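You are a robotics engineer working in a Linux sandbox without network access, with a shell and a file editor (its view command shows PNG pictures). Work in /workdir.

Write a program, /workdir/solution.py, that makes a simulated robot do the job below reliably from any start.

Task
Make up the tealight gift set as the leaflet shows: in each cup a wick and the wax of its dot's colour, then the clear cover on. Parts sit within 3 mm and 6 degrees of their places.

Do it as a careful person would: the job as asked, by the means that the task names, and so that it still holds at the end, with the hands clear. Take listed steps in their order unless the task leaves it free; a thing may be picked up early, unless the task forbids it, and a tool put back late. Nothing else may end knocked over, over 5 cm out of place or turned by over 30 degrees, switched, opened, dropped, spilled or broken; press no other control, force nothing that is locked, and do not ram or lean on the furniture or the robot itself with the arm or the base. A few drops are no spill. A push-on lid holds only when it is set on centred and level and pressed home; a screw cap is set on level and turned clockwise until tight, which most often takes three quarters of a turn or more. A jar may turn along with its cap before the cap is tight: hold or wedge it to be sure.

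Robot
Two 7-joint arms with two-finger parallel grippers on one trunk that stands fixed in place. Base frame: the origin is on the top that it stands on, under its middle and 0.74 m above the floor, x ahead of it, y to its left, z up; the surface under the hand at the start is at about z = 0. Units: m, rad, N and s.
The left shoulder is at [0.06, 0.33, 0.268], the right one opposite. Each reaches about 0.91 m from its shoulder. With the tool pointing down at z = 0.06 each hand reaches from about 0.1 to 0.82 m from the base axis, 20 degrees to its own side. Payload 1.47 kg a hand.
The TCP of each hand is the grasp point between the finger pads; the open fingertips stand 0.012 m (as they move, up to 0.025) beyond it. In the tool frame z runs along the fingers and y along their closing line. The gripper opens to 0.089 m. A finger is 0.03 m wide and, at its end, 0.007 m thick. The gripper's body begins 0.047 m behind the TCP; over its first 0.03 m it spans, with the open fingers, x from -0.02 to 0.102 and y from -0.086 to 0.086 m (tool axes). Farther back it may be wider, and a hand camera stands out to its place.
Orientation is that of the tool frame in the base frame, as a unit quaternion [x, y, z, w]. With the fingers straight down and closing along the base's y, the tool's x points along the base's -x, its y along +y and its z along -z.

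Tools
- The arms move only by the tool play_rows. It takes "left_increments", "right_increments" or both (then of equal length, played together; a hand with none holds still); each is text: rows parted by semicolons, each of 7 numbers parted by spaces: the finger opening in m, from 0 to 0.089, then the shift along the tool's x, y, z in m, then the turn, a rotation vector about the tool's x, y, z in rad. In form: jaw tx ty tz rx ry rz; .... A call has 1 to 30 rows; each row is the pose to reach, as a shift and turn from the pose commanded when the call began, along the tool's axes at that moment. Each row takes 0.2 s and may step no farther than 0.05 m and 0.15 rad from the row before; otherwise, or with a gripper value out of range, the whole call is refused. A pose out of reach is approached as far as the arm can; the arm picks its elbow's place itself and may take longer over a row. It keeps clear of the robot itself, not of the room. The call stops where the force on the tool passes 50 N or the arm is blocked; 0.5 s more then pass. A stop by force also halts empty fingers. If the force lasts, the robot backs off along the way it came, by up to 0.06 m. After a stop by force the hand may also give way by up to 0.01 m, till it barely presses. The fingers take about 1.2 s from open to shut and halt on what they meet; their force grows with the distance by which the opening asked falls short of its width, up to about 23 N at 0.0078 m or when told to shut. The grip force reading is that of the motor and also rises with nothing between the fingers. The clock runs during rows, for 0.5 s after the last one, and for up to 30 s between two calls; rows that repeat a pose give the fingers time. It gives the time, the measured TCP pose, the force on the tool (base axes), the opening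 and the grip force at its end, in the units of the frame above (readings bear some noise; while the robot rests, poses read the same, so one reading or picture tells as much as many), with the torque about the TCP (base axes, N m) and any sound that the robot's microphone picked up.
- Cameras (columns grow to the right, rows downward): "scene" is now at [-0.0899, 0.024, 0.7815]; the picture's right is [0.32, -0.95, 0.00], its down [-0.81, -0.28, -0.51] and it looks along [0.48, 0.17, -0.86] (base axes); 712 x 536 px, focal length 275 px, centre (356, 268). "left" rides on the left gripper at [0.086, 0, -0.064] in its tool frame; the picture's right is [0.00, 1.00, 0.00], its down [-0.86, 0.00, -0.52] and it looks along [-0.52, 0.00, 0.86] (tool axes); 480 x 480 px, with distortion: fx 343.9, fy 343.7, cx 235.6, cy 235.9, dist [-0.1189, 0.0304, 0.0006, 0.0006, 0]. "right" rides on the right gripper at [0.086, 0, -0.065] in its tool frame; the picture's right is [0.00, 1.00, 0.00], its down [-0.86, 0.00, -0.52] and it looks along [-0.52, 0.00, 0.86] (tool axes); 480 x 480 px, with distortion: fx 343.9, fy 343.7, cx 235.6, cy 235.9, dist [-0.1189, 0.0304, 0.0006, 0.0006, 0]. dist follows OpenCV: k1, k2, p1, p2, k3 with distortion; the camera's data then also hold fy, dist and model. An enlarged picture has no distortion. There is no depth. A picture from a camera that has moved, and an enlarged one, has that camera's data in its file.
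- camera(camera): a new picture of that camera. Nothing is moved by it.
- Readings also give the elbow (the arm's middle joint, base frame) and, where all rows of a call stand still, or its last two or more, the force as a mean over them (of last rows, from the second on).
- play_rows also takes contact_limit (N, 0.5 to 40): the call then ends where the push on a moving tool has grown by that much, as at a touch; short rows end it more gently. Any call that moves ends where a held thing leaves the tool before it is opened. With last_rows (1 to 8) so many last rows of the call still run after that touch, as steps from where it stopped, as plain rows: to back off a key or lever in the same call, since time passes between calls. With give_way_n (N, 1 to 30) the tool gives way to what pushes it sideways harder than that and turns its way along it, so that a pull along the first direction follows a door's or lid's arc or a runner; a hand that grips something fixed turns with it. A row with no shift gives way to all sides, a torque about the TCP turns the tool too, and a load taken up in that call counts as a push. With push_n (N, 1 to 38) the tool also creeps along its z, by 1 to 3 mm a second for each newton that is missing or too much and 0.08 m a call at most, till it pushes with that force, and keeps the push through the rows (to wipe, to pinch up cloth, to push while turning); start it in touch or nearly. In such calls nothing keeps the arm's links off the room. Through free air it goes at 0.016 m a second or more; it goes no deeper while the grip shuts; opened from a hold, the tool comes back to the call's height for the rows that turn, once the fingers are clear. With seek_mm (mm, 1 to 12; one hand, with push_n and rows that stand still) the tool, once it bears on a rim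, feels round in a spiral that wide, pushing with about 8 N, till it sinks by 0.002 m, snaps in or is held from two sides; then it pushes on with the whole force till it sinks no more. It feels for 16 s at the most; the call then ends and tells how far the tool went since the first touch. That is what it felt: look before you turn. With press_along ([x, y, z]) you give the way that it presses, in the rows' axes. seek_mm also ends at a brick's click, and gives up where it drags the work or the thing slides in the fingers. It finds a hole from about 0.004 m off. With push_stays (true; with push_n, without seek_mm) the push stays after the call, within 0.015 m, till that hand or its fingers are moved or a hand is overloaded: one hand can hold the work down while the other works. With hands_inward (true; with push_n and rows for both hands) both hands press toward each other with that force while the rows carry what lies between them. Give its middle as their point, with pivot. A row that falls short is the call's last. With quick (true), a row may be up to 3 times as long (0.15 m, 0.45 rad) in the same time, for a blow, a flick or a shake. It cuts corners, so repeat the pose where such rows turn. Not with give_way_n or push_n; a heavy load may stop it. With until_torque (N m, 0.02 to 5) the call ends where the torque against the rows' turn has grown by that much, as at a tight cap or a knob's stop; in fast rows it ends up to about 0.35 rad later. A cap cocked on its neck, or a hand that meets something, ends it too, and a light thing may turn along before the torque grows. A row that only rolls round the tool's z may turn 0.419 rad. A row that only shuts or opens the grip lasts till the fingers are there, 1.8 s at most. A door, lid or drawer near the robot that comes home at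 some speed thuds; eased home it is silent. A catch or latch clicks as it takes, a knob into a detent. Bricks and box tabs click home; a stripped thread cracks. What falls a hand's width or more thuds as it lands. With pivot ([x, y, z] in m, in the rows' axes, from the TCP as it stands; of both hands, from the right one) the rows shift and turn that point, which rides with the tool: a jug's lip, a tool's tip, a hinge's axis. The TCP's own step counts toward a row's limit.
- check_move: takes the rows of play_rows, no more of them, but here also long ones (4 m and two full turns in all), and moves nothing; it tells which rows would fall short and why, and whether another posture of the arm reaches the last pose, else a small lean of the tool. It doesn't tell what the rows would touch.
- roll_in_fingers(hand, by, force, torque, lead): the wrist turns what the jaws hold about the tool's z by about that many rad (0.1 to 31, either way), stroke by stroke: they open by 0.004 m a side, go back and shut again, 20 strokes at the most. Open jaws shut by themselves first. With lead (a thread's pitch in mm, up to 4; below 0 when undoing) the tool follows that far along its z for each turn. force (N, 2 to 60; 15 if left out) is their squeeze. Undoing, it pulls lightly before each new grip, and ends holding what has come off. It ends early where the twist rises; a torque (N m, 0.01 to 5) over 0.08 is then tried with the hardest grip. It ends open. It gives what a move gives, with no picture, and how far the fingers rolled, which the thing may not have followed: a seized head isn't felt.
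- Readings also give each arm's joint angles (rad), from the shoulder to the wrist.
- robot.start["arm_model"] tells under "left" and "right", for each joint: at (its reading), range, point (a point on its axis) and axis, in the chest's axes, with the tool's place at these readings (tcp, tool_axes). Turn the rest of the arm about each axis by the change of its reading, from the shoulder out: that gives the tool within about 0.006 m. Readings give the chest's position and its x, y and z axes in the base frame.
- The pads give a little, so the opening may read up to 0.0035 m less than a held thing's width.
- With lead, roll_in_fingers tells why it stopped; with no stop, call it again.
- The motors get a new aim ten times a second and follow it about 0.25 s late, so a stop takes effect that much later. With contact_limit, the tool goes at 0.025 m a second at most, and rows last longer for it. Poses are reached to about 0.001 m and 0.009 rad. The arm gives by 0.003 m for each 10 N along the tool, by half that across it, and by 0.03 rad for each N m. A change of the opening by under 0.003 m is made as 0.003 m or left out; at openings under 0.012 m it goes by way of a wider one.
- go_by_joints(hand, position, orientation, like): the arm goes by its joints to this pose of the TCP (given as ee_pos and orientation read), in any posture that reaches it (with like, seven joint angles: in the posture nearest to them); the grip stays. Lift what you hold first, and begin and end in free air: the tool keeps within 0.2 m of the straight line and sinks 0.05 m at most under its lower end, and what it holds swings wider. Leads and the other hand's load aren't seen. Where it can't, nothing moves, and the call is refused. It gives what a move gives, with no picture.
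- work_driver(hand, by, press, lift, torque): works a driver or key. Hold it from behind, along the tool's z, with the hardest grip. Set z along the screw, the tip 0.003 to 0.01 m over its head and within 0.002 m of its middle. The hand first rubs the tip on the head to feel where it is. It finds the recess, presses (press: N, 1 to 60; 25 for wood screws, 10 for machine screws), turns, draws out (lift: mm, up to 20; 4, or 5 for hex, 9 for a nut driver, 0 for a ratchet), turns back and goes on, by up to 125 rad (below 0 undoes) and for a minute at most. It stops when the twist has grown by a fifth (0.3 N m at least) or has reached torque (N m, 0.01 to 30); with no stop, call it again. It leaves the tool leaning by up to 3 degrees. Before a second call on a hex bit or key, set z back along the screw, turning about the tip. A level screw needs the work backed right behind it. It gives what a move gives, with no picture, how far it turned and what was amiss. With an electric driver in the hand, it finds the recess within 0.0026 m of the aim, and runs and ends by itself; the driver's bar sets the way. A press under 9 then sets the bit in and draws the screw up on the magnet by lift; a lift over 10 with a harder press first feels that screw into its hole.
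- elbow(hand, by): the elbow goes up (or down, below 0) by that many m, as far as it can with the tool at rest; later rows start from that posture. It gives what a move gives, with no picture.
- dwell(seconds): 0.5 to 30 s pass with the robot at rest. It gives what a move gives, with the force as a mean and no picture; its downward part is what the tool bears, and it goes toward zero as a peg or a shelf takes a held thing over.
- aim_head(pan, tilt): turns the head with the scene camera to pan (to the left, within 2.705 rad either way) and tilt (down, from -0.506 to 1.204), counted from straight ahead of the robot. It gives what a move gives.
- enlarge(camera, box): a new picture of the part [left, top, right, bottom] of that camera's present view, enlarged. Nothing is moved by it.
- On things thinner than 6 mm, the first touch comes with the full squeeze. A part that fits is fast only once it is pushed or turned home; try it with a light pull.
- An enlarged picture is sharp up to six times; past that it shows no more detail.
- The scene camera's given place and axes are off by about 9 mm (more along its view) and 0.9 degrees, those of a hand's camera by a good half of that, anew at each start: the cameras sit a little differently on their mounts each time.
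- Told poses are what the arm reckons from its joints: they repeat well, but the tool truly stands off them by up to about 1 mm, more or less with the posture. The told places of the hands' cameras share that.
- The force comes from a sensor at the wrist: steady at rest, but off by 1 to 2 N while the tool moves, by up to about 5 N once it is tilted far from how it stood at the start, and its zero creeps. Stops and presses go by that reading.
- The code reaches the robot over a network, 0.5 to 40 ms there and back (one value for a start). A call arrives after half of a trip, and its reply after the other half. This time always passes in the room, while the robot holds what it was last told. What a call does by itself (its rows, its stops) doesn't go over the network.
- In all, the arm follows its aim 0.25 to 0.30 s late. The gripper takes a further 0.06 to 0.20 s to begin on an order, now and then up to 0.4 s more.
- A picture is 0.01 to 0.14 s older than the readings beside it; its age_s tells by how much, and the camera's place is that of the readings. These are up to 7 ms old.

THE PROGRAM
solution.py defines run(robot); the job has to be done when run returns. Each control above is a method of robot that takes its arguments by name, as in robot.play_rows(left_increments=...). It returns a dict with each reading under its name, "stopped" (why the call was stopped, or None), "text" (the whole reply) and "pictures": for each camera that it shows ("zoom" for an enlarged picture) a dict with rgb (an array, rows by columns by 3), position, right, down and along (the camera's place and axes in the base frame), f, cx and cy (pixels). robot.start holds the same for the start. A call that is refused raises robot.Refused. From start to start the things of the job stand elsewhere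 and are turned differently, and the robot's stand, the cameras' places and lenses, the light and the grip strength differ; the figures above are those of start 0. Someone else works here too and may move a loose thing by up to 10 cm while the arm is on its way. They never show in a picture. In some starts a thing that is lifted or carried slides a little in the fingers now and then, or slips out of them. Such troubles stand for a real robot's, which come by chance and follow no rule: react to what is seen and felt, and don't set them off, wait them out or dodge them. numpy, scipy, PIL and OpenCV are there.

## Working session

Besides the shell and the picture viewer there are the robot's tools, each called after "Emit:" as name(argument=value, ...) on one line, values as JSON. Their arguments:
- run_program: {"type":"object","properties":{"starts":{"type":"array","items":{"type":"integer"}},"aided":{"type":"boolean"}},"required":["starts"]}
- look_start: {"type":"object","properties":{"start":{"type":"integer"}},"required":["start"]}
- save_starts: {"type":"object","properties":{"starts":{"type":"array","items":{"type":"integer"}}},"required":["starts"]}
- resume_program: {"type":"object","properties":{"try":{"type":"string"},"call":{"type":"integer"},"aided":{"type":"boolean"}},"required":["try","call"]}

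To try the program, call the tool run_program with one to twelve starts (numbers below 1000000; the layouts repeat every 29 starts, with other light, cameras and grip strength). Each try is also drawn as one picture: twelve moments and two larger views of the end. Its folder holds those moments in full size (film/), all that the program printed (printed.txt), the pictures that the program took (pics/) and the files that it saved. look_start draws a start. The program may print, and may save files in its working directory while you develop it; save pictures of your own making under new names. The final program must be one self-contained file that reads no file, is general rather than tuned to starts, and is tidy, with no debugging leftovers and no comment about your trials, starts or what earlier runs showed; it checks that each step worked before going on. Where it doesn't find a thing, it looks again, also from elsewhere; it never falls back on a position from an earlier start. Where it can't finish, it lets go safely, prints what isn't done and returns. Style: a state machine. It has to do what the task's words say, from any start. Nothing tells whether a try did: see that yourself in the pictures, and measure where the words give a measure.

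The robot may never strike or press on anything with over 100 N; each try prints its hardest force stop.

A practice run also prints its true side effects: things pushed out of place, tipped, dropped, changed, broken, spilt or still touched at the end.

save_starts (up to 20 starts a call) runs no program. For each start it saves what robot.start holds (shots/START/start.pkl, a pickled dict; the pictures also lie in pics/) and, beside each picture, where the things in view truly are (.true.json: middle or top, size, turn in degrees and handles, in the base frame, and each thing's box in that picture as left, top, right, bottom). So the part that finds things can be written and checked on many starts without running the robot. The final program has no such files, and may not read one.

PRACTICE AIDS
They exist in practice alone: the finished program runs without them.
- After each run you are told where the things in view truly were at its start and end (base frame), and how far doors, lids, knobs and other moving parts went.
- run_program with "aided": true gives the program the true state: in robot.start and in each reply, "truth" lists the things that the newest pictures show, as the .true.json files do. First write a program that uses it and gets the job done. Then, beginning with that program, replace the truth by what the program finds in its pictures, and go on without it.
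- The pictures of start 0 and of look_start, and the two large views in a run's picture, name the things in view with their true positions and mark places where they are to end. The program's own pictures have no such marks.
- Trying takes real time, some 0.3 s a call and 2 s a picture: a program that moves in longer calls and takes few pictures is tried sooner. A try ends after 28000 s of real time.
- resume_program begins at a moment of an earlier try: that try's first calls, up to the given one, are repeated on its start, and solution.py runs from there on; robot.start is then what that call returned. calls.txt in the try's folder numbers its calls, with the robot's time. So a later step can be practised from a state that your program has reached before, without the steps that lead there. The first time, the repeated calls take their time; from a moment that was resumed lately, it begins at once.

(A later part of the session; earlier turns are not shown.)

View /workdir/dev/m.png

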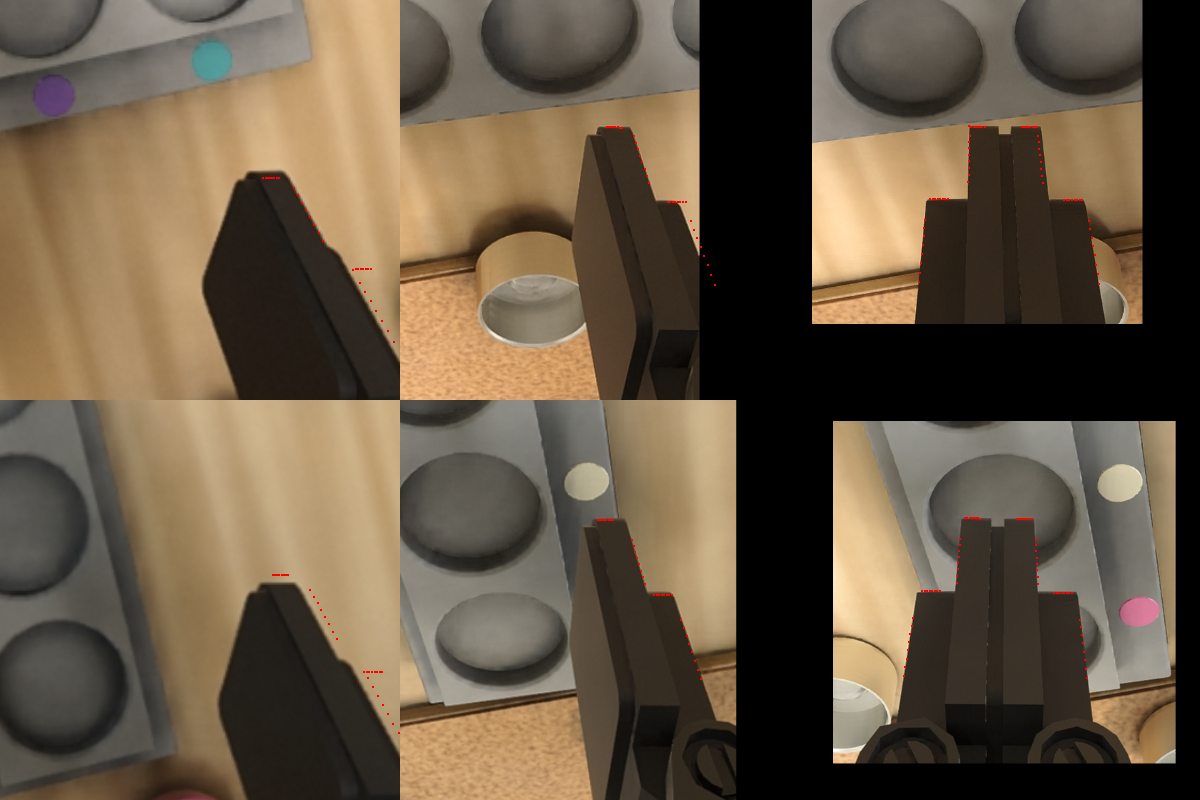

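```bash
cd /workdir && ls src dev runs && wc -l src/* && cat src/a_head.py src/b_view.py
```

```text
dev:
base.py
build.py
cal.pkl
collect.py
dbg.py
kin.py
m.png
m2.png
m3.png
mont.py
show.py
sol.py
summ.py
t1.py
t2.py
t3.py
t4.py
t5.py
tc.py
tc2.py
tf.py
th.py
tp.py
vis.py
x1.py

runs:
003_start0
004_start0
005_start0
006_start0
007_start10
007_start5
008_start1
008_start10
008_start11
008_start13
008_start15
008_start21
008_start22
008_start24
008_start25
008_start27
008_start28
008_start9
009_start20
009_start8

src:
a_head.py
b_view.py
c_holder.py
d_parts.py
e_edges.py
k_arm.py
  134 src/a_head.py
  150 src/b_view.py
   95 src/c_holder.py
  161 src/d_parts.py
   82 src/e_edges.py
  127 src/k_arm.py
  749 total
"""Makes up the tealight gift set: four cups, four wicks, four waxes, then the clear cover.

The left hand does the work and finds everything with its own camera, whose mount is
calibrated on the holder. Lengths are in metres, in the base frame unless noted.
"""
from dataclasses import dataclass, field, replace
from functools import cached_property
from itertools import combinations, product

import cv2
import numpy as np
from scipy import ndimage
from scipy.optimize import least_squares
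from scipy.spatial.transform import Rotation

UP = np.array([0.0, 0.0, 1.0])

# Holder, in its own frame: x along the row of pockets, the dots on the -y side.
POCKET_X = 0.051 * (np.arange(4) - 1.5)
POCKET_RADIUS, POCKET_EDGE, POCKET_FLOOR = 0.0211, 0.0223, 0.016
DOT_Y, DOT_RADIUS, DOT_TOP = -0.0344, 0.0065, 0.016
BASE_OUTLINE, LEDGE_TOP = (0.110, -0.0418, 0.0319), 0.015
PLATFORM_OUTLINE, PLATFORM_TOP = (0.102, -0.024, 0.024), 0.0236

# Parts: half width and height. A wax goes by the name of its colour.
WAXES = ("pink", "purple", "teal", "cream")
SIZES = {"cup": (0.0205, 0.019), "wick": (0.00725, 0.038), "cover": (0.0265, 0.046),
         **{colour: (0.018, 0.024) for colour in WAXES}}
CUP_BEAD, CUP_FLOOR, WAX_CHAMFER = 0.0006, 0.003, 0.001
STEM_RADIUS, DISC_HEIGHT, HOLE_RADIUS = 0.0012, 0.0015, 0.002
COVER_HALF_LENGTH, LABEL_HALF_LENGTH, LABEL_HALF_WIDTH = 0.1045, 0.026, 0.0255
BOARD_TOP = 0.009

WORK_AREA = np.array([[0.05, -0.36], [0.64, 0.80]])


# ---------------------------------------------------------------- geometry

def unit(v):
    return v / np.maximum(np.linalg.norm(v, axis=-1, keepdims=True), 1e-12)


def wrap(angle):
    return (angle + np.pi) % (2 * np.pi) - np.pi


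def rot(axis, angle):
    v = np.zeros(np.shape(angle) + (3,))
    v[..., "xyz".index(axis)] = angle
    return Rotation.from_rotvec(v).as_matrix()


def turn(rotvec):
    return Rotation.from_rotvec(rotvec).as_matrix()


def grid(*ranges):
    return np.stack(np.meshgrid(*ranges, indexing="ij"), -1).reshape(-1, len(ranges))


def circle(centre, radius, count):
    """Points and tangents of a level circle."""
    a = np.linspace(0, 2 * np.pi, count, endpoint=False)
    return centre + radius * np.c_[np.cos(a), np.sin(a), 0 * a], np.c_[-np.sin(a), np.cos(a), 0 * a]


def segment(a, b, count):
    a, b = np.array(a, float), np.array(b, float)
    return a + (b - a) * np.linspace(0.06, 0.94, count)[:, None], np.tile(unit(b - a), (count, 1))


def rectangle(half_x, y0, y1, z):
    c = [(-half_x, y0, z), (half_x, y0, z), (half_x, y1, z), (-half_x, y1, z)]
    return join(segment(c[i], c[(i + 1) % 4], 12 if i % 2 else 28) for i in range(4))


def join(curves):
    return tuple(np.concatenate(part) for part in zip(*curves))


def placed(pose, points):
    """Points of a flat thing's own frame, for its pose (x, y, yaw) on the table."""
    return np.asarray(points) @ rot("z", pose[2]).T + [pose[0], pose[1], 0]


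def upright_along(axis):
    """The least turn that takes UP to each axis."""
    tilt = np.arccos(np.clip(axis[..., 2:], -1, 1))
    return turn(unit(np.cross(UP, axis) + [1e-9, 0, 0]) * tilt)


def tilted(tilts, count):
    """Axes of a part at each tilt, toward `count` directions."""
    tilt, way = grid(tilts, np.linspace(0, 2 * np.pi, count, endpoint=False)).T
    return upright_along(np.c_[np.sin(tilt) * np.cos(way), np.sin(tilt) * np.sin(way), np.cos(tilt)])


@dataclass(eq=False)
class Part:
    """A part's pose: the middle of its underside, and axes with z its up and x the cover's length."""
    kind: str
    foot: np.ndarray
    axes: np.ndarray = field(default_factory=lambda: np.eye(3))
    score: float = 0.0

    @property
    def up(self):
        return self.axes[:, 2]

    @property
    def tilt(self):
        return np.arccos(np.clip(self.up[2], -1, 1))

    @property
    def top(self):
        return self.foot + self.up * SIZES[self.kind][1]

    @property
    def middle(self):
        return (self.foot + self.top) / 2

    def out_of(self, place, axes):
        """The same part, taken from the frame (place, axes) into the frame that this is given in."""
        return replace(self, foot=place + axes @ self.foot, axes=axes @ self.axes)

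    def into(self, place, axes):
        return replace(self, foot=(self.foot - place) @ axes, axes=axes.T @ self.axes)


def foot_height(kind, rise):
    """Height of the foot over a part's lowest point; `rise` is the upward share of its axis."""
    radius, height = SIZES[kind]
    lean = np.sqrt(np.maximum(1 - rise ** 2, 0))
    return np.maximum(radius * lean, (STEM_RADIUS if kind == "wick" else radius) * lean - height * rise)


# ---------------------------------------------------------------- pictures

class View:
    """A picture of the hand camera. `mount` is the shared correction of the camera's told pose."""

    def __init__(self, picture, mount, tool):
        self.rgb, self.mount, self.tool = picture["rgb"], mount, tool
        self.told_place = np.array(picture["position"], float)
        self.told_axes = Rotation.from_matrix(
            np.column_stack([picture["right"], picture["down"], picture["along"]])).as_matrix()
        self.focal = np.array([picture["f"], picture.get("fy", picture["f"])], float)
        self.middle = np.array([picture["cx"], picture["cy"]], float)
        self.dist = np.array(picture.get("dist", np.zeros(5)), float)
        self.size = np.array(self.rgb.shape[1::-1])

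    @property
    def place(self):
        return self.told_place + self.told_axes @ self.mount[:3]

    @property
    def axes(self):
        return self.told_axes @ turn(self.mount[3:])

    @cached_property
    def tones(self):
        """Per pixel log R/G and log G/B, which shadows leave alone, and log brightness."""
        r, g, b = cv2.split(np.log(cv2.GaussianBlur(self.rgb.astype(np.float32), (0, 0), 0.7) + 4))
        return cv2.merge([r - g, g - b, (r + g + b) / 3])

    @cached_property
    def warmth(self):
        return self.tones[..., 0] + self.tones[..., 1]

    @cached_property
    def tint(self):
        """About 0 for wood, cork, grey and cream; high for pink and purple, low for teal."""
        return self.tones[..., 0] - 0.6 * self.tones[..., 1]

    @cached_property
    def light(self):
        return self.tones[..., 2].copy()

    @cached_property
    def hues(self):
        return hue_of(self.tones)

    def project(self, points):
        q = (points - self.place) @ self.axes
        xy = np.clip(q[..., :2] / np.maximum(q[..., 2:], 1e-3), -1.3, 1.3)
        if self.dist.any():
            k1, k2, p1, p2, k3 = self.dist
            x, y = xy[..., 0], xy[..., 1]
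            r = x * x + y * y
            gain = 1 + r * (k1 + r * (k2 + r * k3))
            xy = np.stack([x * gain + 2 * p1 * x * y + p2 * (r + 2 * x * x),
                           y * gain + 2 * p2 * x * y + p1 * (r + 2 * y * y)], -1)
        return xy * self.focal + self.middle

    def on_level(self, pixels, z):
        """Where the pixels' rays meet the level z."""
        matrix = np.array([[self.focal[0], 0, self.middle[0]], [0, self.focal[1], self.middle[1]], [0, 0, 1]])
        xy = cv2.undistortPoints(np.array(pixels, float).reshape(-1, 1, 2), matrix, self.dist).reshape(-1, 2)
        rays = np.c_[xy, np.ones(len(xy))] @ self.axes.T
        return self.place + rays * (z - self.place[2]) / np.minimum(rays[:, 2:], -1e-3)

    def scale(self, point):
        """Pixels per metre at a point."""
        return self.focal[0] / max((point - self.place) @ self.axes[:, 2], 0.02)

    def shows(self, pixels):
        return sample(self.open, pixels) > 0.99

    @cached_property
    def open(self):
        """1 where the scene shows, 0 where the black gripper may be in the way."""
        dark = (cv2.blur(self.rgb.max(2), (5, 5)) < 62).astype(np.uint8)
        size = int(11 * self.focal[0] / 344) | 1
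        disc = cv2.getStructuringElement(cv2.MORPH_ELLIPSE, (size, size))
        return 1 - cv2.dilate(cv2.morphologyEx(dark, cv2.MORPH_OPEN, disc), disc).astype(np.float32)


def hue_of(tones):
    """Index into WAXES of the strong colour that each tone shows, or -1."""
    u, v = tones[..., 0], tones[..., 1]
    return np.select([u < -0.2, (v < -0.07) & (u > 0.1) & (u + v > 0.03), (v < -0.1) & (u > 0.08)],
                     [2, 0, 1], -1).astype(np.int8)


def sample(image, pixels):
    """Bilinear reading of an image, 0 outside it."""
    flat = np.asarray(pixels, np.float32).reshape(-1, 2)
    width = 1024
    padded = np.zeros((len(flat) // width + 1, width, 2), np.float32)
    padded.reshape(-1, 2)[:len(flat)] = flat
    values = cv2.remap(image, padded, None, cv2.INTER_LINEAR).reshape((-1,) + image.shape[2:])
    return values[:len(flat)].reshape(np.shape(pixels)[:-1] + image.shape[2:])


EDGE_GAIN = np.array([2.0, 2.0, 1.0])


def normals(view, points, tangents):
    """A curve's pixels, and its normals there: outward for a loop that runs anticlockwise as seen."""
    pixels = view.project(points)
    along = unit(view.project(points + 1e-4 * tangents) - pixels)
    return pixels, along[..., ::-1] * [-1, 1]


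def nearest_edges(view, points, tangents, reach):
    """The strongest edge within `reach` (m) across a curve: its pixels, normals and which are sound."""
    pixels, across = normals(view, points, tangents)
    span = max(reach * view.scale(points.mean(0)), 1.75) + 1
    steps = np.arange(-span, span + 0.01, 0.25)
    probes = pixels[:, None] + across[:, None] * steps[:, None]
    slope = ndimage.gaussian_filter1d(sample(view.tones, probes), 2.5, axis=1, order=1, mode="nearest")
    strength = 4 * np.linalg.norm(slope * EDGE_GAIN, axis=2)
    peak = strength[:, 3:-3].argmax(1) + 3
    before, at, after = (strength[np.arange(len(peak)), peak + k] for k in (-1, 0, 1))
    offset = steps[peak] + 0.125 * np.clip((before - after) / (before - 2 * at + after - 1e-9), -1, 1)
    sound = (at > 0.015) & (at >= before) & (at >= after) & view.shows(probes[:, [0, -1]]).all(1)
    return pixels + across * offset[:, None], across, sound


def fit_edges(views, curves, guess, reaches, prior=None):
    """Fits the parameters of curves(parameters, view) to the edges in the views.

    Returns them with the share of the visible curve that lies on an edge.
    """
    x = np.array(guess, float)
    share = 0.0
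    for reach in reaches:
        found = []
        for view in views:
            points, tangents, visible = curves(x, view)
            pixels, across, sound = nearest_edges(view, points, tangents, reach)
            seen = visible & view.shows(view.project(points))
            found.append((pixels, across, sound & seen, seen, view.scale(points.mean(0))))

        def misses(y):
            return np.concatenate([((view.project(curves(y, view)[0]) - pixels) * across).sum(1)[used] / scale
                                   for view, (pixels, across, used, _, scale) in zip(views, found)]) * 1000

        def residuals(y):
            return np.r_[misses(y), (y - x) * 3, prior(y) if prior else []]

        x = least_squares(residuals, x, loss="cauchy", f_scale=max(0.15, 250 * reach), x_scale=1e-3, max_nfev=6).x
        share = (np.abs(misses(x)) < 0.35).sum() / max(sum(f[3].sum() for f in found), 1)
    return x, share
```

```bash
cd /workdir && cat src/c_holder.py src/d_parts.py
```

```text
# ---------------------------------------------------------------- the holder

DOTS = np.array([(x, DOT_Y, DOT_TOP) for x in POCKET_X])
POCKETS = np.array([(x, 0, POCKET_EDGE) for x in POCKET_X])


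def coloured_dots(view):
    """The strongly coloured spots of a dot's size, as (hue index, point on the ledge's level)."""
    spots = []
    for hue in range(3):
        _, _, stats, middles = cv2.connectedComponentsWithStats((view.hues == hue).astype(np.uint8))
        for area, middle in zip(stats[1:, 4], middles[1:]):
            if area >= 15:
                point, right, below = view.on_level(middle + [[0, 0], [1, 0], [0, 1]], DOT_TOP)
                if 0.45 < area * np.cross(below - point, right - point)[2] / (np.pi * DOT_RADIUS ** 2) < 1.9:
                    spots.append((hue, point))
    return spots


def holder_likeness(view, pose):
    """How well a view shows four dots on a grey strip with the grey platform behind it, up to 1."""
    grey = [(x, DOT_Y, LEDGE_TOP) for x in (-0.1, -0.063, -0.051, -0.039, 0, 0.039, 0.051, 0.063, 0.1)]
    grey += [(x, y, PLATFORM_TOP) for x in (-0.1, -0.051, 0, 0.051, 0.1) for y in (-0.02, 0.02)]
    pixels = view.project(placed(pose, np.vstack([DOTS, grey])))
    if not view.shows(pixels[:4]).all():
        return 0.0
    tones = sample(view.tones, pixels)
    strip = np.median(tones[4:13], 0)
    marked = np.linalg.norm(tones[:4] - strip, axis=1) > 0.18
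    plain = (np.linalg.norm(tones[4:, :2] - strip[:2], axis=1) < 0.11)[view.shows(pixels[4:])]
    colours = len(set(hue_of(tones[:4])))
    return float(marked.all() and colours == 4 and np.abs(strip[:2]).sum() < 0.4) * plain.sum() / max(len(plain), 12)


def holder_guesses(view):
    """Poses of the holder that the dots in one view speak for, as (likeness, pose), best first."""
    guesses = []
    for (hue_a, a), (hue_b, b) in combinations(coloured_dots(view), 2):
        for i, j in product(range(4), repeat=2):
            gap = POCKET_X[j] - POCKET_X[i]
            if hue_a != hue_b and abs(gap) > 0.06 and abs(np.linalg.norm(b - a) / abs(gap) - 1) < 0.1:
                yaw = np.arctan2(*((b - a) / gap)[1::-1])
                pose = np.r_[((a + b - rot("z", yaw) @ (DOTS[i] + DOTS[j])) / 2)[:2], yaw]
                guesses.append((holder_likeness(view, pose), pose))
    return sorted((g for g in guesses if g[0] > 0.55), key=lambda g: -g[0])


def find_holder(views):
    """The pose that most views agree on, or None."""
    guesses = [g for view in views for g in holder_guesses(view)[:3]]

    def support(guess):
        return guess[0] + sum(score for score, pose in guesses if np.linalg.norm(pose[:2] - guess[1][:2]) < 0.02
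                              and abs(wrap(pose[2] - guess[1][2])) < 0.2)

    return max(guesses, key=support)[1] if guesses else None


def holder_curves(pose, empty=range(4)):
    curves = [circle(POCKETS[i], POCKET_RADIUS, 40) for i in empty] + [circle(dot, DOT_RADIUS, 24) for dot in DOTS]
    if len(empty) == 4:
        curves += [rectangle(*BASE_OUTLINE, LEDGE_TOP), rectangle(*PLATFORM_OUTLINE, PLATFORM_TOP)]
    points, tangents = join(curves)
    return placed(pose, points), tangents @ rot("z", pose[2]).T, np.ones(len(points), bool)


def calibrate(views, mount, pose):
    """Fits the camera's mount (in place) and the holder's pose to views of the empty holder."""
    spots = []
    for view in views:
        for _, point in coloured_dots(view):
            gaps = np.linalg.norm(placed(pose, DOTS) - point, axis=1)
            if gaps.min() < 0.023:
                spots.append((view, gaps.argmin(), view.project(point)))

    def prior(x):
        return x[3:] / [0.02, 0.02, 0.03, 0.05, 0.05, 0.05]

    def dot_misses(x):
        mount[:] = x[3:]
        dots = placed(x[:3], DOTS)
        return np.concatenate([view.project(dots[i]) - pixel for view, i, pixel in spots] + [prior(x)])

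    def curves(x, _):
        mount[:] = x[3:]
        points, tangents = shape
        return placed(x[:3], points), tangents @ rot("z", x[2]).T, np.ones(len(points), bool)

    shape = holder_curves(np.zeros(3))[:2]
    x = least_squares(dot_misses, np.r_[pose, mount], loss="soft_l1", x_scale=1e-2).x
    x, share = fit_edges(views, curves, x, (0.002, 0.001, 0.0007), prior)
    mount[:] = x[3:]
    return x[:3], share


# ---------------------------------------------------------------- finding cups and waxes

MAP_STEP = 0.0025
RANDOM = np.random.default_rng(0)


def table_cells(area, step=MAP_STEP):
    """A grid of table points (x, y) over the area [low corner, high corner]."""
    return np.stack(np.meshgrid(*(np.arange(a, b, step) for a, b in area.T), indexing="ij"), -1)


def flatten(view, image, cells, z):
    """An image of the view laid onto the level z, and where that is seen."""
    pixels = view.project(np.dstack([cells, np.full(cells.shape[:2], z)]))
    return sample(image, pixels), view.shows(pixels)


def peaks(scores, cells, spacing, least, count):
    best = (scores >= least) & (scores == ndimage.maximum_filter(scores, int(spacing / MAP_STEP) | 1))
    found = []
    for point in cells[best][np.argsort(-scores[best])]:
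        if len(found) < count and all(np.linalg.norm(point - other) > spacing / 2 for other in found):
            found.append(point)
    return found


def evidence(view, kind):
    """An image that rises by 1 or more from the table to a part of this kind."""
    if kind in WAXES[:3]:
        return view.tint / (-0.25 if kind == "teal" else 0.25)
    return view.warmth / -0.14


def round_spots(views, kind, area, count):
    """Table points where the views show a round patch that may be this kind of part."""
    cells = table_cells(area)
    radius = SIZES[kind][0]
    inner, outer = (radius - 0.008, radius + (0.007 if kind == "cup" else 0.012))
    total, weight = np.zeros((2,) + cells.shape[:2])
    for view in views:
        image = (view.hues == WAXES.index(kind)).astype(np.float32) if kind in WAXES[:3] else evidence(view, kind)
        flat, seen = flatten(view, image, cells, 0.023)
        if kind not in WAXES[:3]:
            seen &= np.abs(flatten(view, view.tint, cells, 0.023)[0]) < 0.2
        flat = np.where(seen, flat, np.nan)
        for way in circle(0, 1, 12)[0][:, :2] / MAP_STEP:
            inside, outside = (ndimage.shift(flat, np.round(-way * r), order=0, cval=np.nan) for r in (inner, outer))
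            known = np.isfinite(inside + outside)
            total += np.where(known, np.clip(inside - outside, -1, 1), 0)
            weight += known
    return peaks(total / (weight + 4), cells, 0.03, 0.35, count)


def rims(kind, feet, axes, eye, count=24):
    """Points, tangents and visibility of the upper and lower rim of cylinders, each rim as far as it is outline."""
    radius, height = SIZES[kind]
    outward, along = (v @ axes.transpose(0, 2, 1) for v in circle(0, 1, count))
    up = axes[:, None, :, 2]
    low = feet[:, None] + radius * outward
    high = low + (height - (kind in WAXES) * WAX_CHAMFER) * up
    side_seen = ((eye - low) * outward).sum(2) > 0
    return ((high, along, side_seen != (((eye - high) * up).sum(2) > 0)),
            (low, along, side_seen != (((eye - low) * up).sum(2) < 0)))


def outline_contrast(view, image, kind, feet, axes, gap):
    """Sum of the evidence's fall across each pose's outline, and the number of points seen."""
    high, low = rims(kind, feet, axes, view.place)
    if kind == "cup":
        facing = ((view.place - high[0][:, :1]) * axes[:, None, :, 2]).sum(2) > 0.03
        points, tangents, visible = high[0], high[1], np.broadcast_to(facing, high[2].shape)
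    else:
        points, tangents, visible = (np.concatenate(pair, 1) for pair in zip(high, low))
    pixels, across = normals(view, points, tangents)
    across *= np.sign(((pixels - pixels.mean(1, keepdims=True)) * across).sum(2, keepdims=True))
    across *= gap * view.scale(feet[0])
    seen = visible & view.shows(pixels + across)
    fall = np.clip(sample(image, pixels - across) - sample(image, pixels + across), -1, 2.5)
    fall = np.where(fall > 1, 0.9 + 0.1 * fall, fall)
    if kind not in WAXES[:3]:
        fall *= np.abs(sample(view.tint, pixels - 2 * across)) < 0.2
    return (fall * seen).sum(1), seen.sum(1)


def hole_darkness(view, feet, axes):
    """How clearly a wax's hole shows in the middle of its top, from 0 to 1; and whether it is in sight."""
    tops = feet + axes[:, :, 2] * SIZES["cream"][1]
    ring = view.project(tops[:, None] + circle(0, 0.006, 6)[0] @ axes.transpose(0, 2, 1))
    depth = sample(view.light, ring).min(1) - sample(view.light, view.project(tops))
    seen = view.shows(ring).all(1) & ((unit(view.place - tops) * axes[:, :, 2]).sum(1) > 0.3)
    return np.clip(depth / 0.6, 0, 1) * seen, seen


def colour_at(views, point):
    """The name of the colour that the views show round a point; cream stands for any pale one."""
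    pixels = [view.project(circle(point, 0.004, 8)[0]) for view in views]
    tones = np.concatenate([sample(view.tones, p)[view.shows(p)] for view, p in zip(views, pixels)])
    return WAXES[hue_of(np.median(tones, 0))] if len(tones) else None


def afloat(kind, feet, axes):
    """By how much poses sink into the table or hang above a board."""
    lowest = feet[:, 2] - foot_height(kind, axes[:, 2, 2])
    return np.maximum(np.abs(lowest - BOARD_TOP / 2) - BOARD_TOP / 2 - 0.0015, 0)


def climb(kind, score, feet, axes, rounds, pivot=0.7):
    """Random search for the best pose. Each round is (sampling gap, shift, turn) and keeps the best few."""
    lever = SIZES[kind][1] * pivot
    for gap, shift, twist in rounds:
        best = np.argsort(-score(feet, axes, gap))[:12].repeat(30)
        noise = RANDOM.normal(size=(2, len(best), 3)) * RANDOM.random((len(best), 1))
        noise[:, ::30] = 0
        held = feet[best] + axes[best, :, 2] * lever + noise[0] * shift
        axes = turn(noise[1] * twist) @ axes[best]
        feet = held - axes[:, :, 2] * lever
    scores = score(feet, axes, rounds[-1][0])
    return Part(kind, feet[scores.argmax()], axes[scores.argmax()], scores.max())


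def resting(kind, spot, reach, step, axes, pivot):
    """Poses on the table or on a board, with the point `pivot` of the way up the axis near the spot."""
    offsets = grid(*[np.arange(-reach, reach + 1e-6, step)] * 2, [0, BOARD_TOP])
    feet = -axes[:, :, 2] * SIZES[kind][1] * pivot + np.r_[spot, 0]
    feet[:, 2] = foot_height(kind, axes[:, 2, 2])
    return (feet[:, None] + offsets).reshape(-1, 3), axes.repeat(len(offsets), 0)


def facing_views(views, spot):
    """The few views that show most of a spot."""
    ring = circle(np.r_[spot, 0.02], 0.025, 8)[0]
    shown = [view.shows(view.project(ring)).sum() * view.scale(ring[0]) ** 0.5 for view in views]
    return [views[i] for i in np.argsort(shown)[::-1][:4] if shown[i] > 0.3 * max(shown)]


def fit_round(views, kind, spot):
    """The pose of a loose cup or wax near a spot, with a score of about 1 for a sure find."""
    views = facing_views(views, spot)
    if not views:
        return Part(kind, np.r_[spot, 0])
    images = [evidence(view, kind) for view in views]

    def score(feet, axes, gap):
        fall, seen = np.sum([outline_contrast(view, image, kind, feet, axes, gap)
                             for view, image in zip(views, images)], 0)
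        total = fall / (np.maximum(seen, 36) + 4)
        if kind != "cup":
            dark, seen = np.sum([hole_darkness(view, feet, axes) for view in views], 0)
            total *= 1 - min(0.0004 / gap, 0.4) * (1 - dark / np.maximum(seen, 1))
        return total - 40 * afloat(kind, feet, axes) - 0.03 * np.sqrt(np.abs(1 - axes[:, 2, 2]))

    axes = np.concatenate([[np.eye(3)], tilted([0.4], 8), tilted([np.pi / 2], 12)])
    feet, axes = resting(kind, spot, 0.009, 0.003, axes, 1 if kind == "cup" else 0.5)
    rounds = [(0.004, 0.003, 0.2), (0.003, 0.002, 0.15), (0.002, 0.0015, 0.1), (0.0015, 0.001, 0.06),
              (0.001, 0.0007, 0.04), (0.001, 0.0005, 0.03), (0.001, 0.0003, 0.02)]
    part = climb(kind, score, feet, axes, rounds)
    if kind in WAXES and colour_at(views, part.middle + UP * 0.012) != kind:
        part.score = 0.0
    return part
```

```bash
cd /workdir && cat src/e_edges.py src/k_arm.py dev/build.py dev/show.py dev/dbg.py
```

```text
# ---------------------------------------------------------------- parts by their edges

def tube_sides(points, tangents, radius, eye):
    """The two outlines of a thin tube round a curve."""
    offset = radius * unit(np.cross(tangents, points - eye))
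    return [(points + sign * offset, tangents, np.ones(points.shape[:-1], bool)) for sign in (1, -1)]


def part_curves(kind, feet, axes, eye):
    """Points, tangents and visibility of the edges that parts at these poses show to the eye."""
    radius, height = SIZES[kind]
    facing = (((eye - feet) * axes[:, :, 2]).sum(1) > height)[:, None]

    def posed(curve, visible=True):
        points, tangents = (v @ axes.transpose(0, 2, 1) for v in curve)
        return points + feet[:, None], tangents, np.broadcast_to(visible, points.shape[:2])

    if kind == "cover":
        return join_rows([posed(rectangle(COVER_HALF_LENGTH, -radius, radius, height)),
                          posed(rectangle(LABEL_HALF_LENGTH, -LABEL_HALF_WIDTH, LABEL_HALF_WIDTH, height))])
    if kind == "wick":
        disc = posed(circle(UP * DISC_HEIGHT / 2, radius - DISC_HEIGHT / 2, 24))
        outer, inner = tube_sides(*disc[:2], DISC_HEIGHT / 2, eye)
        above = (((eye - feet) * axes[:, :, 2]).sum(1) > 0)[:, None, None]
        stem = posed(segment(UP * 0.005, UP * height, 12))
        tip = posed((np.tile(UP * height, (3, 1)), np.tile(UP, (3, 1))))
        sideways = unit(np.cross(tip[1], tip[0] - eye))
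        end = tip[0] - tip[1] * STEM_RADIUS + unit(np.cross(tip[0] - eye, sideways)) * STEM_RADIUS
        return join_rows([(np.where(above, inner[0], outer[0]), *outer[1:]), (end, sideways, tip[2]),
                          *tube_sides(*stem[:2], STEM_RADIUS, eye)])
    high, low = rims(kind, feet, axes, eye, 36)
    if kind == "cup":
        bead = posed(circle(UP * (height - CUP_BEAD), radius - CUP_BEAD, 36))
        return join_rows([*tube_sides(*bead[:2], CUP_BEAD, eye), low])
    return join_rows([posed(circle(UP * height, radius - WAX_CHAMFER, 48), facing),
                      posed(circle(UP * height, HOLE_RADIUS, 12), facing), low, (*high[:2], high[2] & ~facing)])


def join_rows(curves):
    return tuple(np.concatenate(part, 1) for part in zip(*curves))


def edge_contrast(view, kind, feet, axes, gap):
    """Sum of the change of tone across each pose's edges, at most 1 a point, and the number of points seen."""
    points, tangents, visible = part_curves(kind, feet, axes, view.place)
    pixels, across = normals(view, points, tangents)
    across *= gap * view.scale(feet[0])
    seen = visible & view.shows(pixels)
    change = np.linalg.norm((sample(view.tones, pixels + across) - sample(view.tones, pixels - across)) * EDGE_GAIN, axis=2)
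    return (np.tanh(change / 0.25) * seen).sum(1), seen.sum(1)


def nudged(part, x, pivot, frame):
    """A part shifted by x[:3] and turned by x[3:] about a pivot, both along the axes of `frame`."""
    twist = turn(frame @ x[3:])
    return replace(part, foot=pivot + frame @ x[:3] + twist @ (part.foot - pivot), axes=twist @ part.axes)


def refine(views, part, reaches, stiffness=0.0, frame=np.eye(3)):
    """A part's pose fitted to its edges; its score becomes the share of them that was found."""
    def curves(x, view):
        moved = nudged(part, x, part.top, frame)
        return [v[0] for v in part_curves(part.kind, moved.foot[None], moved.axes[None], view.place)]

    x, share = fit_edges(views, curves, np.zeros(6), reaches, lambda x: x * stiffness)
    return replace(nudged(part, x, part.top, frame), score=share)


def fit_held(view, expected, axes):
    """The pose of a part between the fingers, where it can only slide and swing in the pads' plane."""
    steps = np.arange(-6, 6.1) * 0.0015
    swing = np.arange(-6, 6.1) * (0.02 if expected.kind == "cover" else 0.07)
    moves = grid(steps, [0], steps + 0.003, [0], swing, [0])
    twists = turn(moves[:, 3:] @ axes.T)
    feet = expected.top + moves[:, :3] @ axes.T + twists @ (expected.foot - expected.top)
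    change, seen = edge_contrast(view, expected.kind, feet, twists @ expected.axes, 0.0008)
    scores = change / (seen + 5) - 3 * np.linalg.norm(moves[:, :3], axis=1) - 0.05 * np.abs(moves[:, 4])
    starts = [expected] + [nudged(expected, moves[i], expected.top, axes) for i in np.argsort(-scores)[:2]]
    fits = [refine([view], part, (0.001, 0.0005, 0.0003), np.array([30, 30, 30, 20, 1, 1]), axes) for part in starts]
    return max(fits, key=lambda part: part.score - 5 * np.linalg.norm(part.foot - expected.foot))


# ---------------------------------------------------------------- the arm

DOWN = np.diag([-1.0, 1.0, -1.0])
CAMERA_PLACE, CAMERA_AXIS = np.array([0.086, 0, -0.064]), unit(np.array([-0.52, 0, 0.86]))
WIDE_OPEN = 0.089


def pointing(yaw, lean=0.0):
    """Tool axes: straight down, leant about the closing line (camera side down if positive), turned."""
    return rot("z", yaw) @ rot("y", lean) @ DOWN


def fingertip(opening):
    """How far the fingertips stand beyond the TCP."""
    return np.interp(opening, [0, 0.02, 0.036, 0.045, 0.06, 0.089], [0.0255, 0.0265, 0.0259, 0.0248, 0.0222, 0.0133])


class Kinematics:
    """Closed-form model of a 7-joint arm with a ball shoulder, from the robot's own description."""

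    def __init__(self, start, hand):
        model = start["arm_model"][hand]
        chest = np.array(start["chest axes"]).T
        points = np.array(model["point"] + [model["tcp"]]) @ chest.T + start["chest position"]
        axes = np.array(model["axis"]) @ chest.T
        for i, angle in enumerate(model["at"]):
            back = turn(-angle * unit(axes[i]))
            points[i + 1:] = (points[i + 1:] - points[i]) @ back.T + points[i]
            axes[i + 1:] = axes[i + 1:] @ back.T
        self.shoulder = points[1]
        self.upper, self.fore, self.hand = np.diff(points[[1, 3, 5, 7]], axis=0) * [1, 0, 1]
        self.signs = np.sign(axes[:, 1] + axes[:, 2])
        self.limits = np.array(model["range"])

    def forward(self, joints):
        """TCP places, tool axes, elbows and wrists for rows of joint angles."""
        t = np.atleast_2d(joints) * self.signs
        upper = rot("z", t[:, 0]) @ rot("y", t[:, 1]) @ rot("z", t[:, 2])
        fore = upper @ rot("y", t[:, 3])
        hand = fore @ rot("z", t[:, 4]) @ rot("y", t[:, 5])
        elbow = self.shoulder + upper @ self.upper
        wrist = elbow + fore @ self.fore
        return wrist + hand @ self.hand, hand @ rot("z", t[:, 6] + np.pi), elbow, wrist

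    def postures(self, place, axes):
        """Rows of joint angles that reach a pose, over the range of the last joint."""
        t7 = np.tile(np.linspace(-3, 3, 121), 2)
        hand = axes @ rot("z", -t7 - np.pi)
        reach = np.einsum("nji,nj->ni", hand, self.shoulder - place + hand @ self.hand)
        a, b = np.linalg.norm(self.upper), np.linalg.norm(self.fore)
        with np.errstate(invalid="ignore"):
            t4 = np.arccos(((reach ** 2).sum(1) - a * a - b * b) / (2 * a * b))
            t4 += np.arctan2(self.upper[0], self.upper[2]) - np.arctan2(self.fore[0], self.fore[2])
            back = -(rot("y", -np.nan_to_num(t4)) @ self.upper + self.fore)
            t6 = np.repeat([1, -1], 121) * np.arccos(back[:, 2] / np.hypot(reach[:, 0], reach[:, 2]))
        t6 = wrap(t6 - np.arctan2(reach[:, 0], reach[:, 2]))
        real = np.isfinite(t4 + t6)
        if not real.any():
            return np.zeros((0, 7))
        t4, t6, t7, hand, reach, back = (v[real] for v in (t4, t6, t7, hand, reach, back))
        mid = np.einsum("nij,nj->ni", rot("y", t6), reach)
        t5 = wrap(np.arctan2(back[:, 1], back[:, 0]) - np.arctan2(mid[:, 1], mid[:, 0]))
        upper = hand @ rot("y", -t6) @ rot("z", -t5) @ rot("y", -t4)
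        t1, t2 = np.arctan2(upper[:, 1, 2], upper[:, 0, 2]), np.arccos(np.clip(upper[:, 2, 2], -1, 1))
        t3 = np.arctan2(upper[:, 2, 1], -upper[:, 2, 0])
        q = np.vstack([np.c_[t1, t2, t3, t4, t5, t6, t7],
                       np.c_[wrap(t1 + np.pi), -t2, wrap(t3 + np.pi), t4, t5, t6, t7]]) * self.signs
        return q[((q > self.limits[:, 0] + 0.02) & (q < self.limits[:, 1] - 0.02)).all(1)]

    def strain(self, q):
        """How awkward postures are: twisted, or close to a joint's limit."""
        room = np.minimum(q - self.limits[:, 0], self.limits[:, 1] - q)
        return q[:, 2] ** 2 + 0.5 * q[:, 4] ** 2 + 0.2 * q[:, 0] ** 2 + (0.03 / room).sum(1)

    def best(self, place, axes):
        """The easiest posture for a pose and its strain; (None, inf) if there is none."""
        q = self.postures(place, axes)
        if not len(q):
            return None, np.inf
        strain = self.strain(q)
        return q[strain.argmin()], strain.min()


class Arm:
    """One arm's readings and elementary moves."""

    def __init__(self, robot, hand):
        self.robot, self.hand, self.model = robot, hand, Kinematics(robot.start, hand)
        self.read(robot.start)
        self.jaw = min(self.width, WIDE_OPEN)

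    def read(self, reply):
        """Takes in a reply's readings; True if the move ran to its end."""
        self.reply = reply
        self.place, self.joints, self.force = (np.array(reply[f"{self.hand}_{key}"], float)
                                               for key in ("ee_pos", "joint angles", "wrist_force"))
        self.axes = Rotation.from_quat(reply[f"{self.hand}_orientation"]).as_matrix()
        self.width = reply[f"{self.hand}_grip_width"]
        return not reply.get("stopped")

    def play(self, rows, **options):
        text = ";".join(" ".join(f"{v:.6f}" for v in (self.jaw, *row)) for row in rows)
        return self.read(self.robot.play_rows(**{f"{self.hand}_increments": text}, **options))

    def glide(self, place, axes=None, step=0.025, **options):
        """Goes to a pose in a straight line."""
        shift = (place - self.place) @ self.axes
        twist = np.zeros(3) if axes is None else Rotation.from_matrix(self.axes.T @ axes).as_rotvec()
        count = int(min(max(np.linalg.norm(shift) / step, np.linalg.norm(twist) / 0.1), 28)) + 1
        return self.play(np.outer(np.r_[1:count + 1, count] / count, np.r_[shift, twist]), **options)

    def shift(self, by, **options):
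        return self.glide(self.place + by, **options)

    def grip(self, opening):
        self.jaw = opening
        self.play(np.zeros((1, 6)))
        return self.play(np.zeros((2, 6)))

    def swing(self, joints, pose=None):
        """Goes to a posture by the joints."""
        place, axes = pose or [v[0] for v in self.model.forward(joints)[:2]]
        return self.read(self.robot.go_by_joints(
            hand=self.hand, position=place.tolist(), like=np.asarray(joints).tolist(),
            orientation=Rotation.from_matrix(axes).as_quat().tolist()))
import glob,sys
parts=sorted(glob.glob('/workdir/src/[a-y]_*.py'))
txt=''.join(open(p).read() for p in parts)
open('/workdir/dev/sol.py','w').write(txt)
if len(sys.argv)>1:
    extra=''.join(open(p).read() for p in sys.argv[1:] if p!='-')
    open('/workdir/solution.py','w').write(txt+extra)
import sys,pickle,cv2,numpy as np,glob
def load(s):
    return pickle.load(open(sorted(glob.glob(f'/workdir/runs/00[78]_start{s}/data.pkl'))[-1],'rb'))
def mont(ims,n,out='/workdir/dev/m.png',size=None):
    if size: ims=[cv2.resize(i,(size,size),interpolation=cv2.INTER_AREA) for i in ims]
    H=max(i.shape[0] for i in ims); W=max(i.shape[1] for i in ims)
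    ims=[cv2.copyMakeBorder(i,0,H-i.shape[0],0,W-i.shape[1],0) for i in ims]
    while len(ims)%n: ims.append(np.zeros_like(ims[0]))
    cv2.imwrite(out,np.vstack([np.hstack(ims[i:i+n]) for i in range(0,len(ims),n)])[...,::-1])
if __name__=='__main__':
    D=load(sys.argv[1]); tags=sys.argv[2].split(',')
    mont([d['pic']['rgb'] for d in D['data'] if d['tag'] in tags],int(sys.argv[3]),size=int(sys.argv[4]) if len(sys.argv)>4 else None)
import sys,time,pickle; sys.path.insert(0,'/workdir/dev')
import show
from sol import *
np.set_printoptions(precision=4,suppress=True,linewidth=200)
def crop(v,centre,pts=(),half=0.04,img=None,size=240):
    c=v.project(np.array(centre)); h=half*v.scale(np.array(centre)); k=size/(2*h)
    M=np.array([[k,0,size/2-k*c[0]],[0,k,size/2-k*c[1]]])
    im=cv2.warpAffine(v.rgb if img is None else np.dstack([np.clip(img,0,255)]*3).astype(np.uint8),M,(size,size),flags=cv2.INTER_LINEAR)
    for P,col in pts:
        if len(P):
            for u in v.project(np.array(P))*k+M[:,2]:
                if (u>=0).all() and (u<size-1).all(): im[int(u[1]):int(u[1])+2,int(u[0]):int(u[0])+2]=col
    return im
def rimpts(p,v):
    a,b=rims(p.kind,p.foot[None],p.axes[None],v.place)
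    return np.vstack([a[0][0] if p.kind=='cup' else a[0][a[2]],b[0][b[2]],[p.top]])
KINDS={'deep metal cup':'cup','pressed wax blank':'cream','waxed wick':'wick','clear cover':'cover'}
def curvepts(p,v):
    a=part_curves(p.kind,p.foot[None],p.axes[None],v.place); return a[0][a[2]]
```

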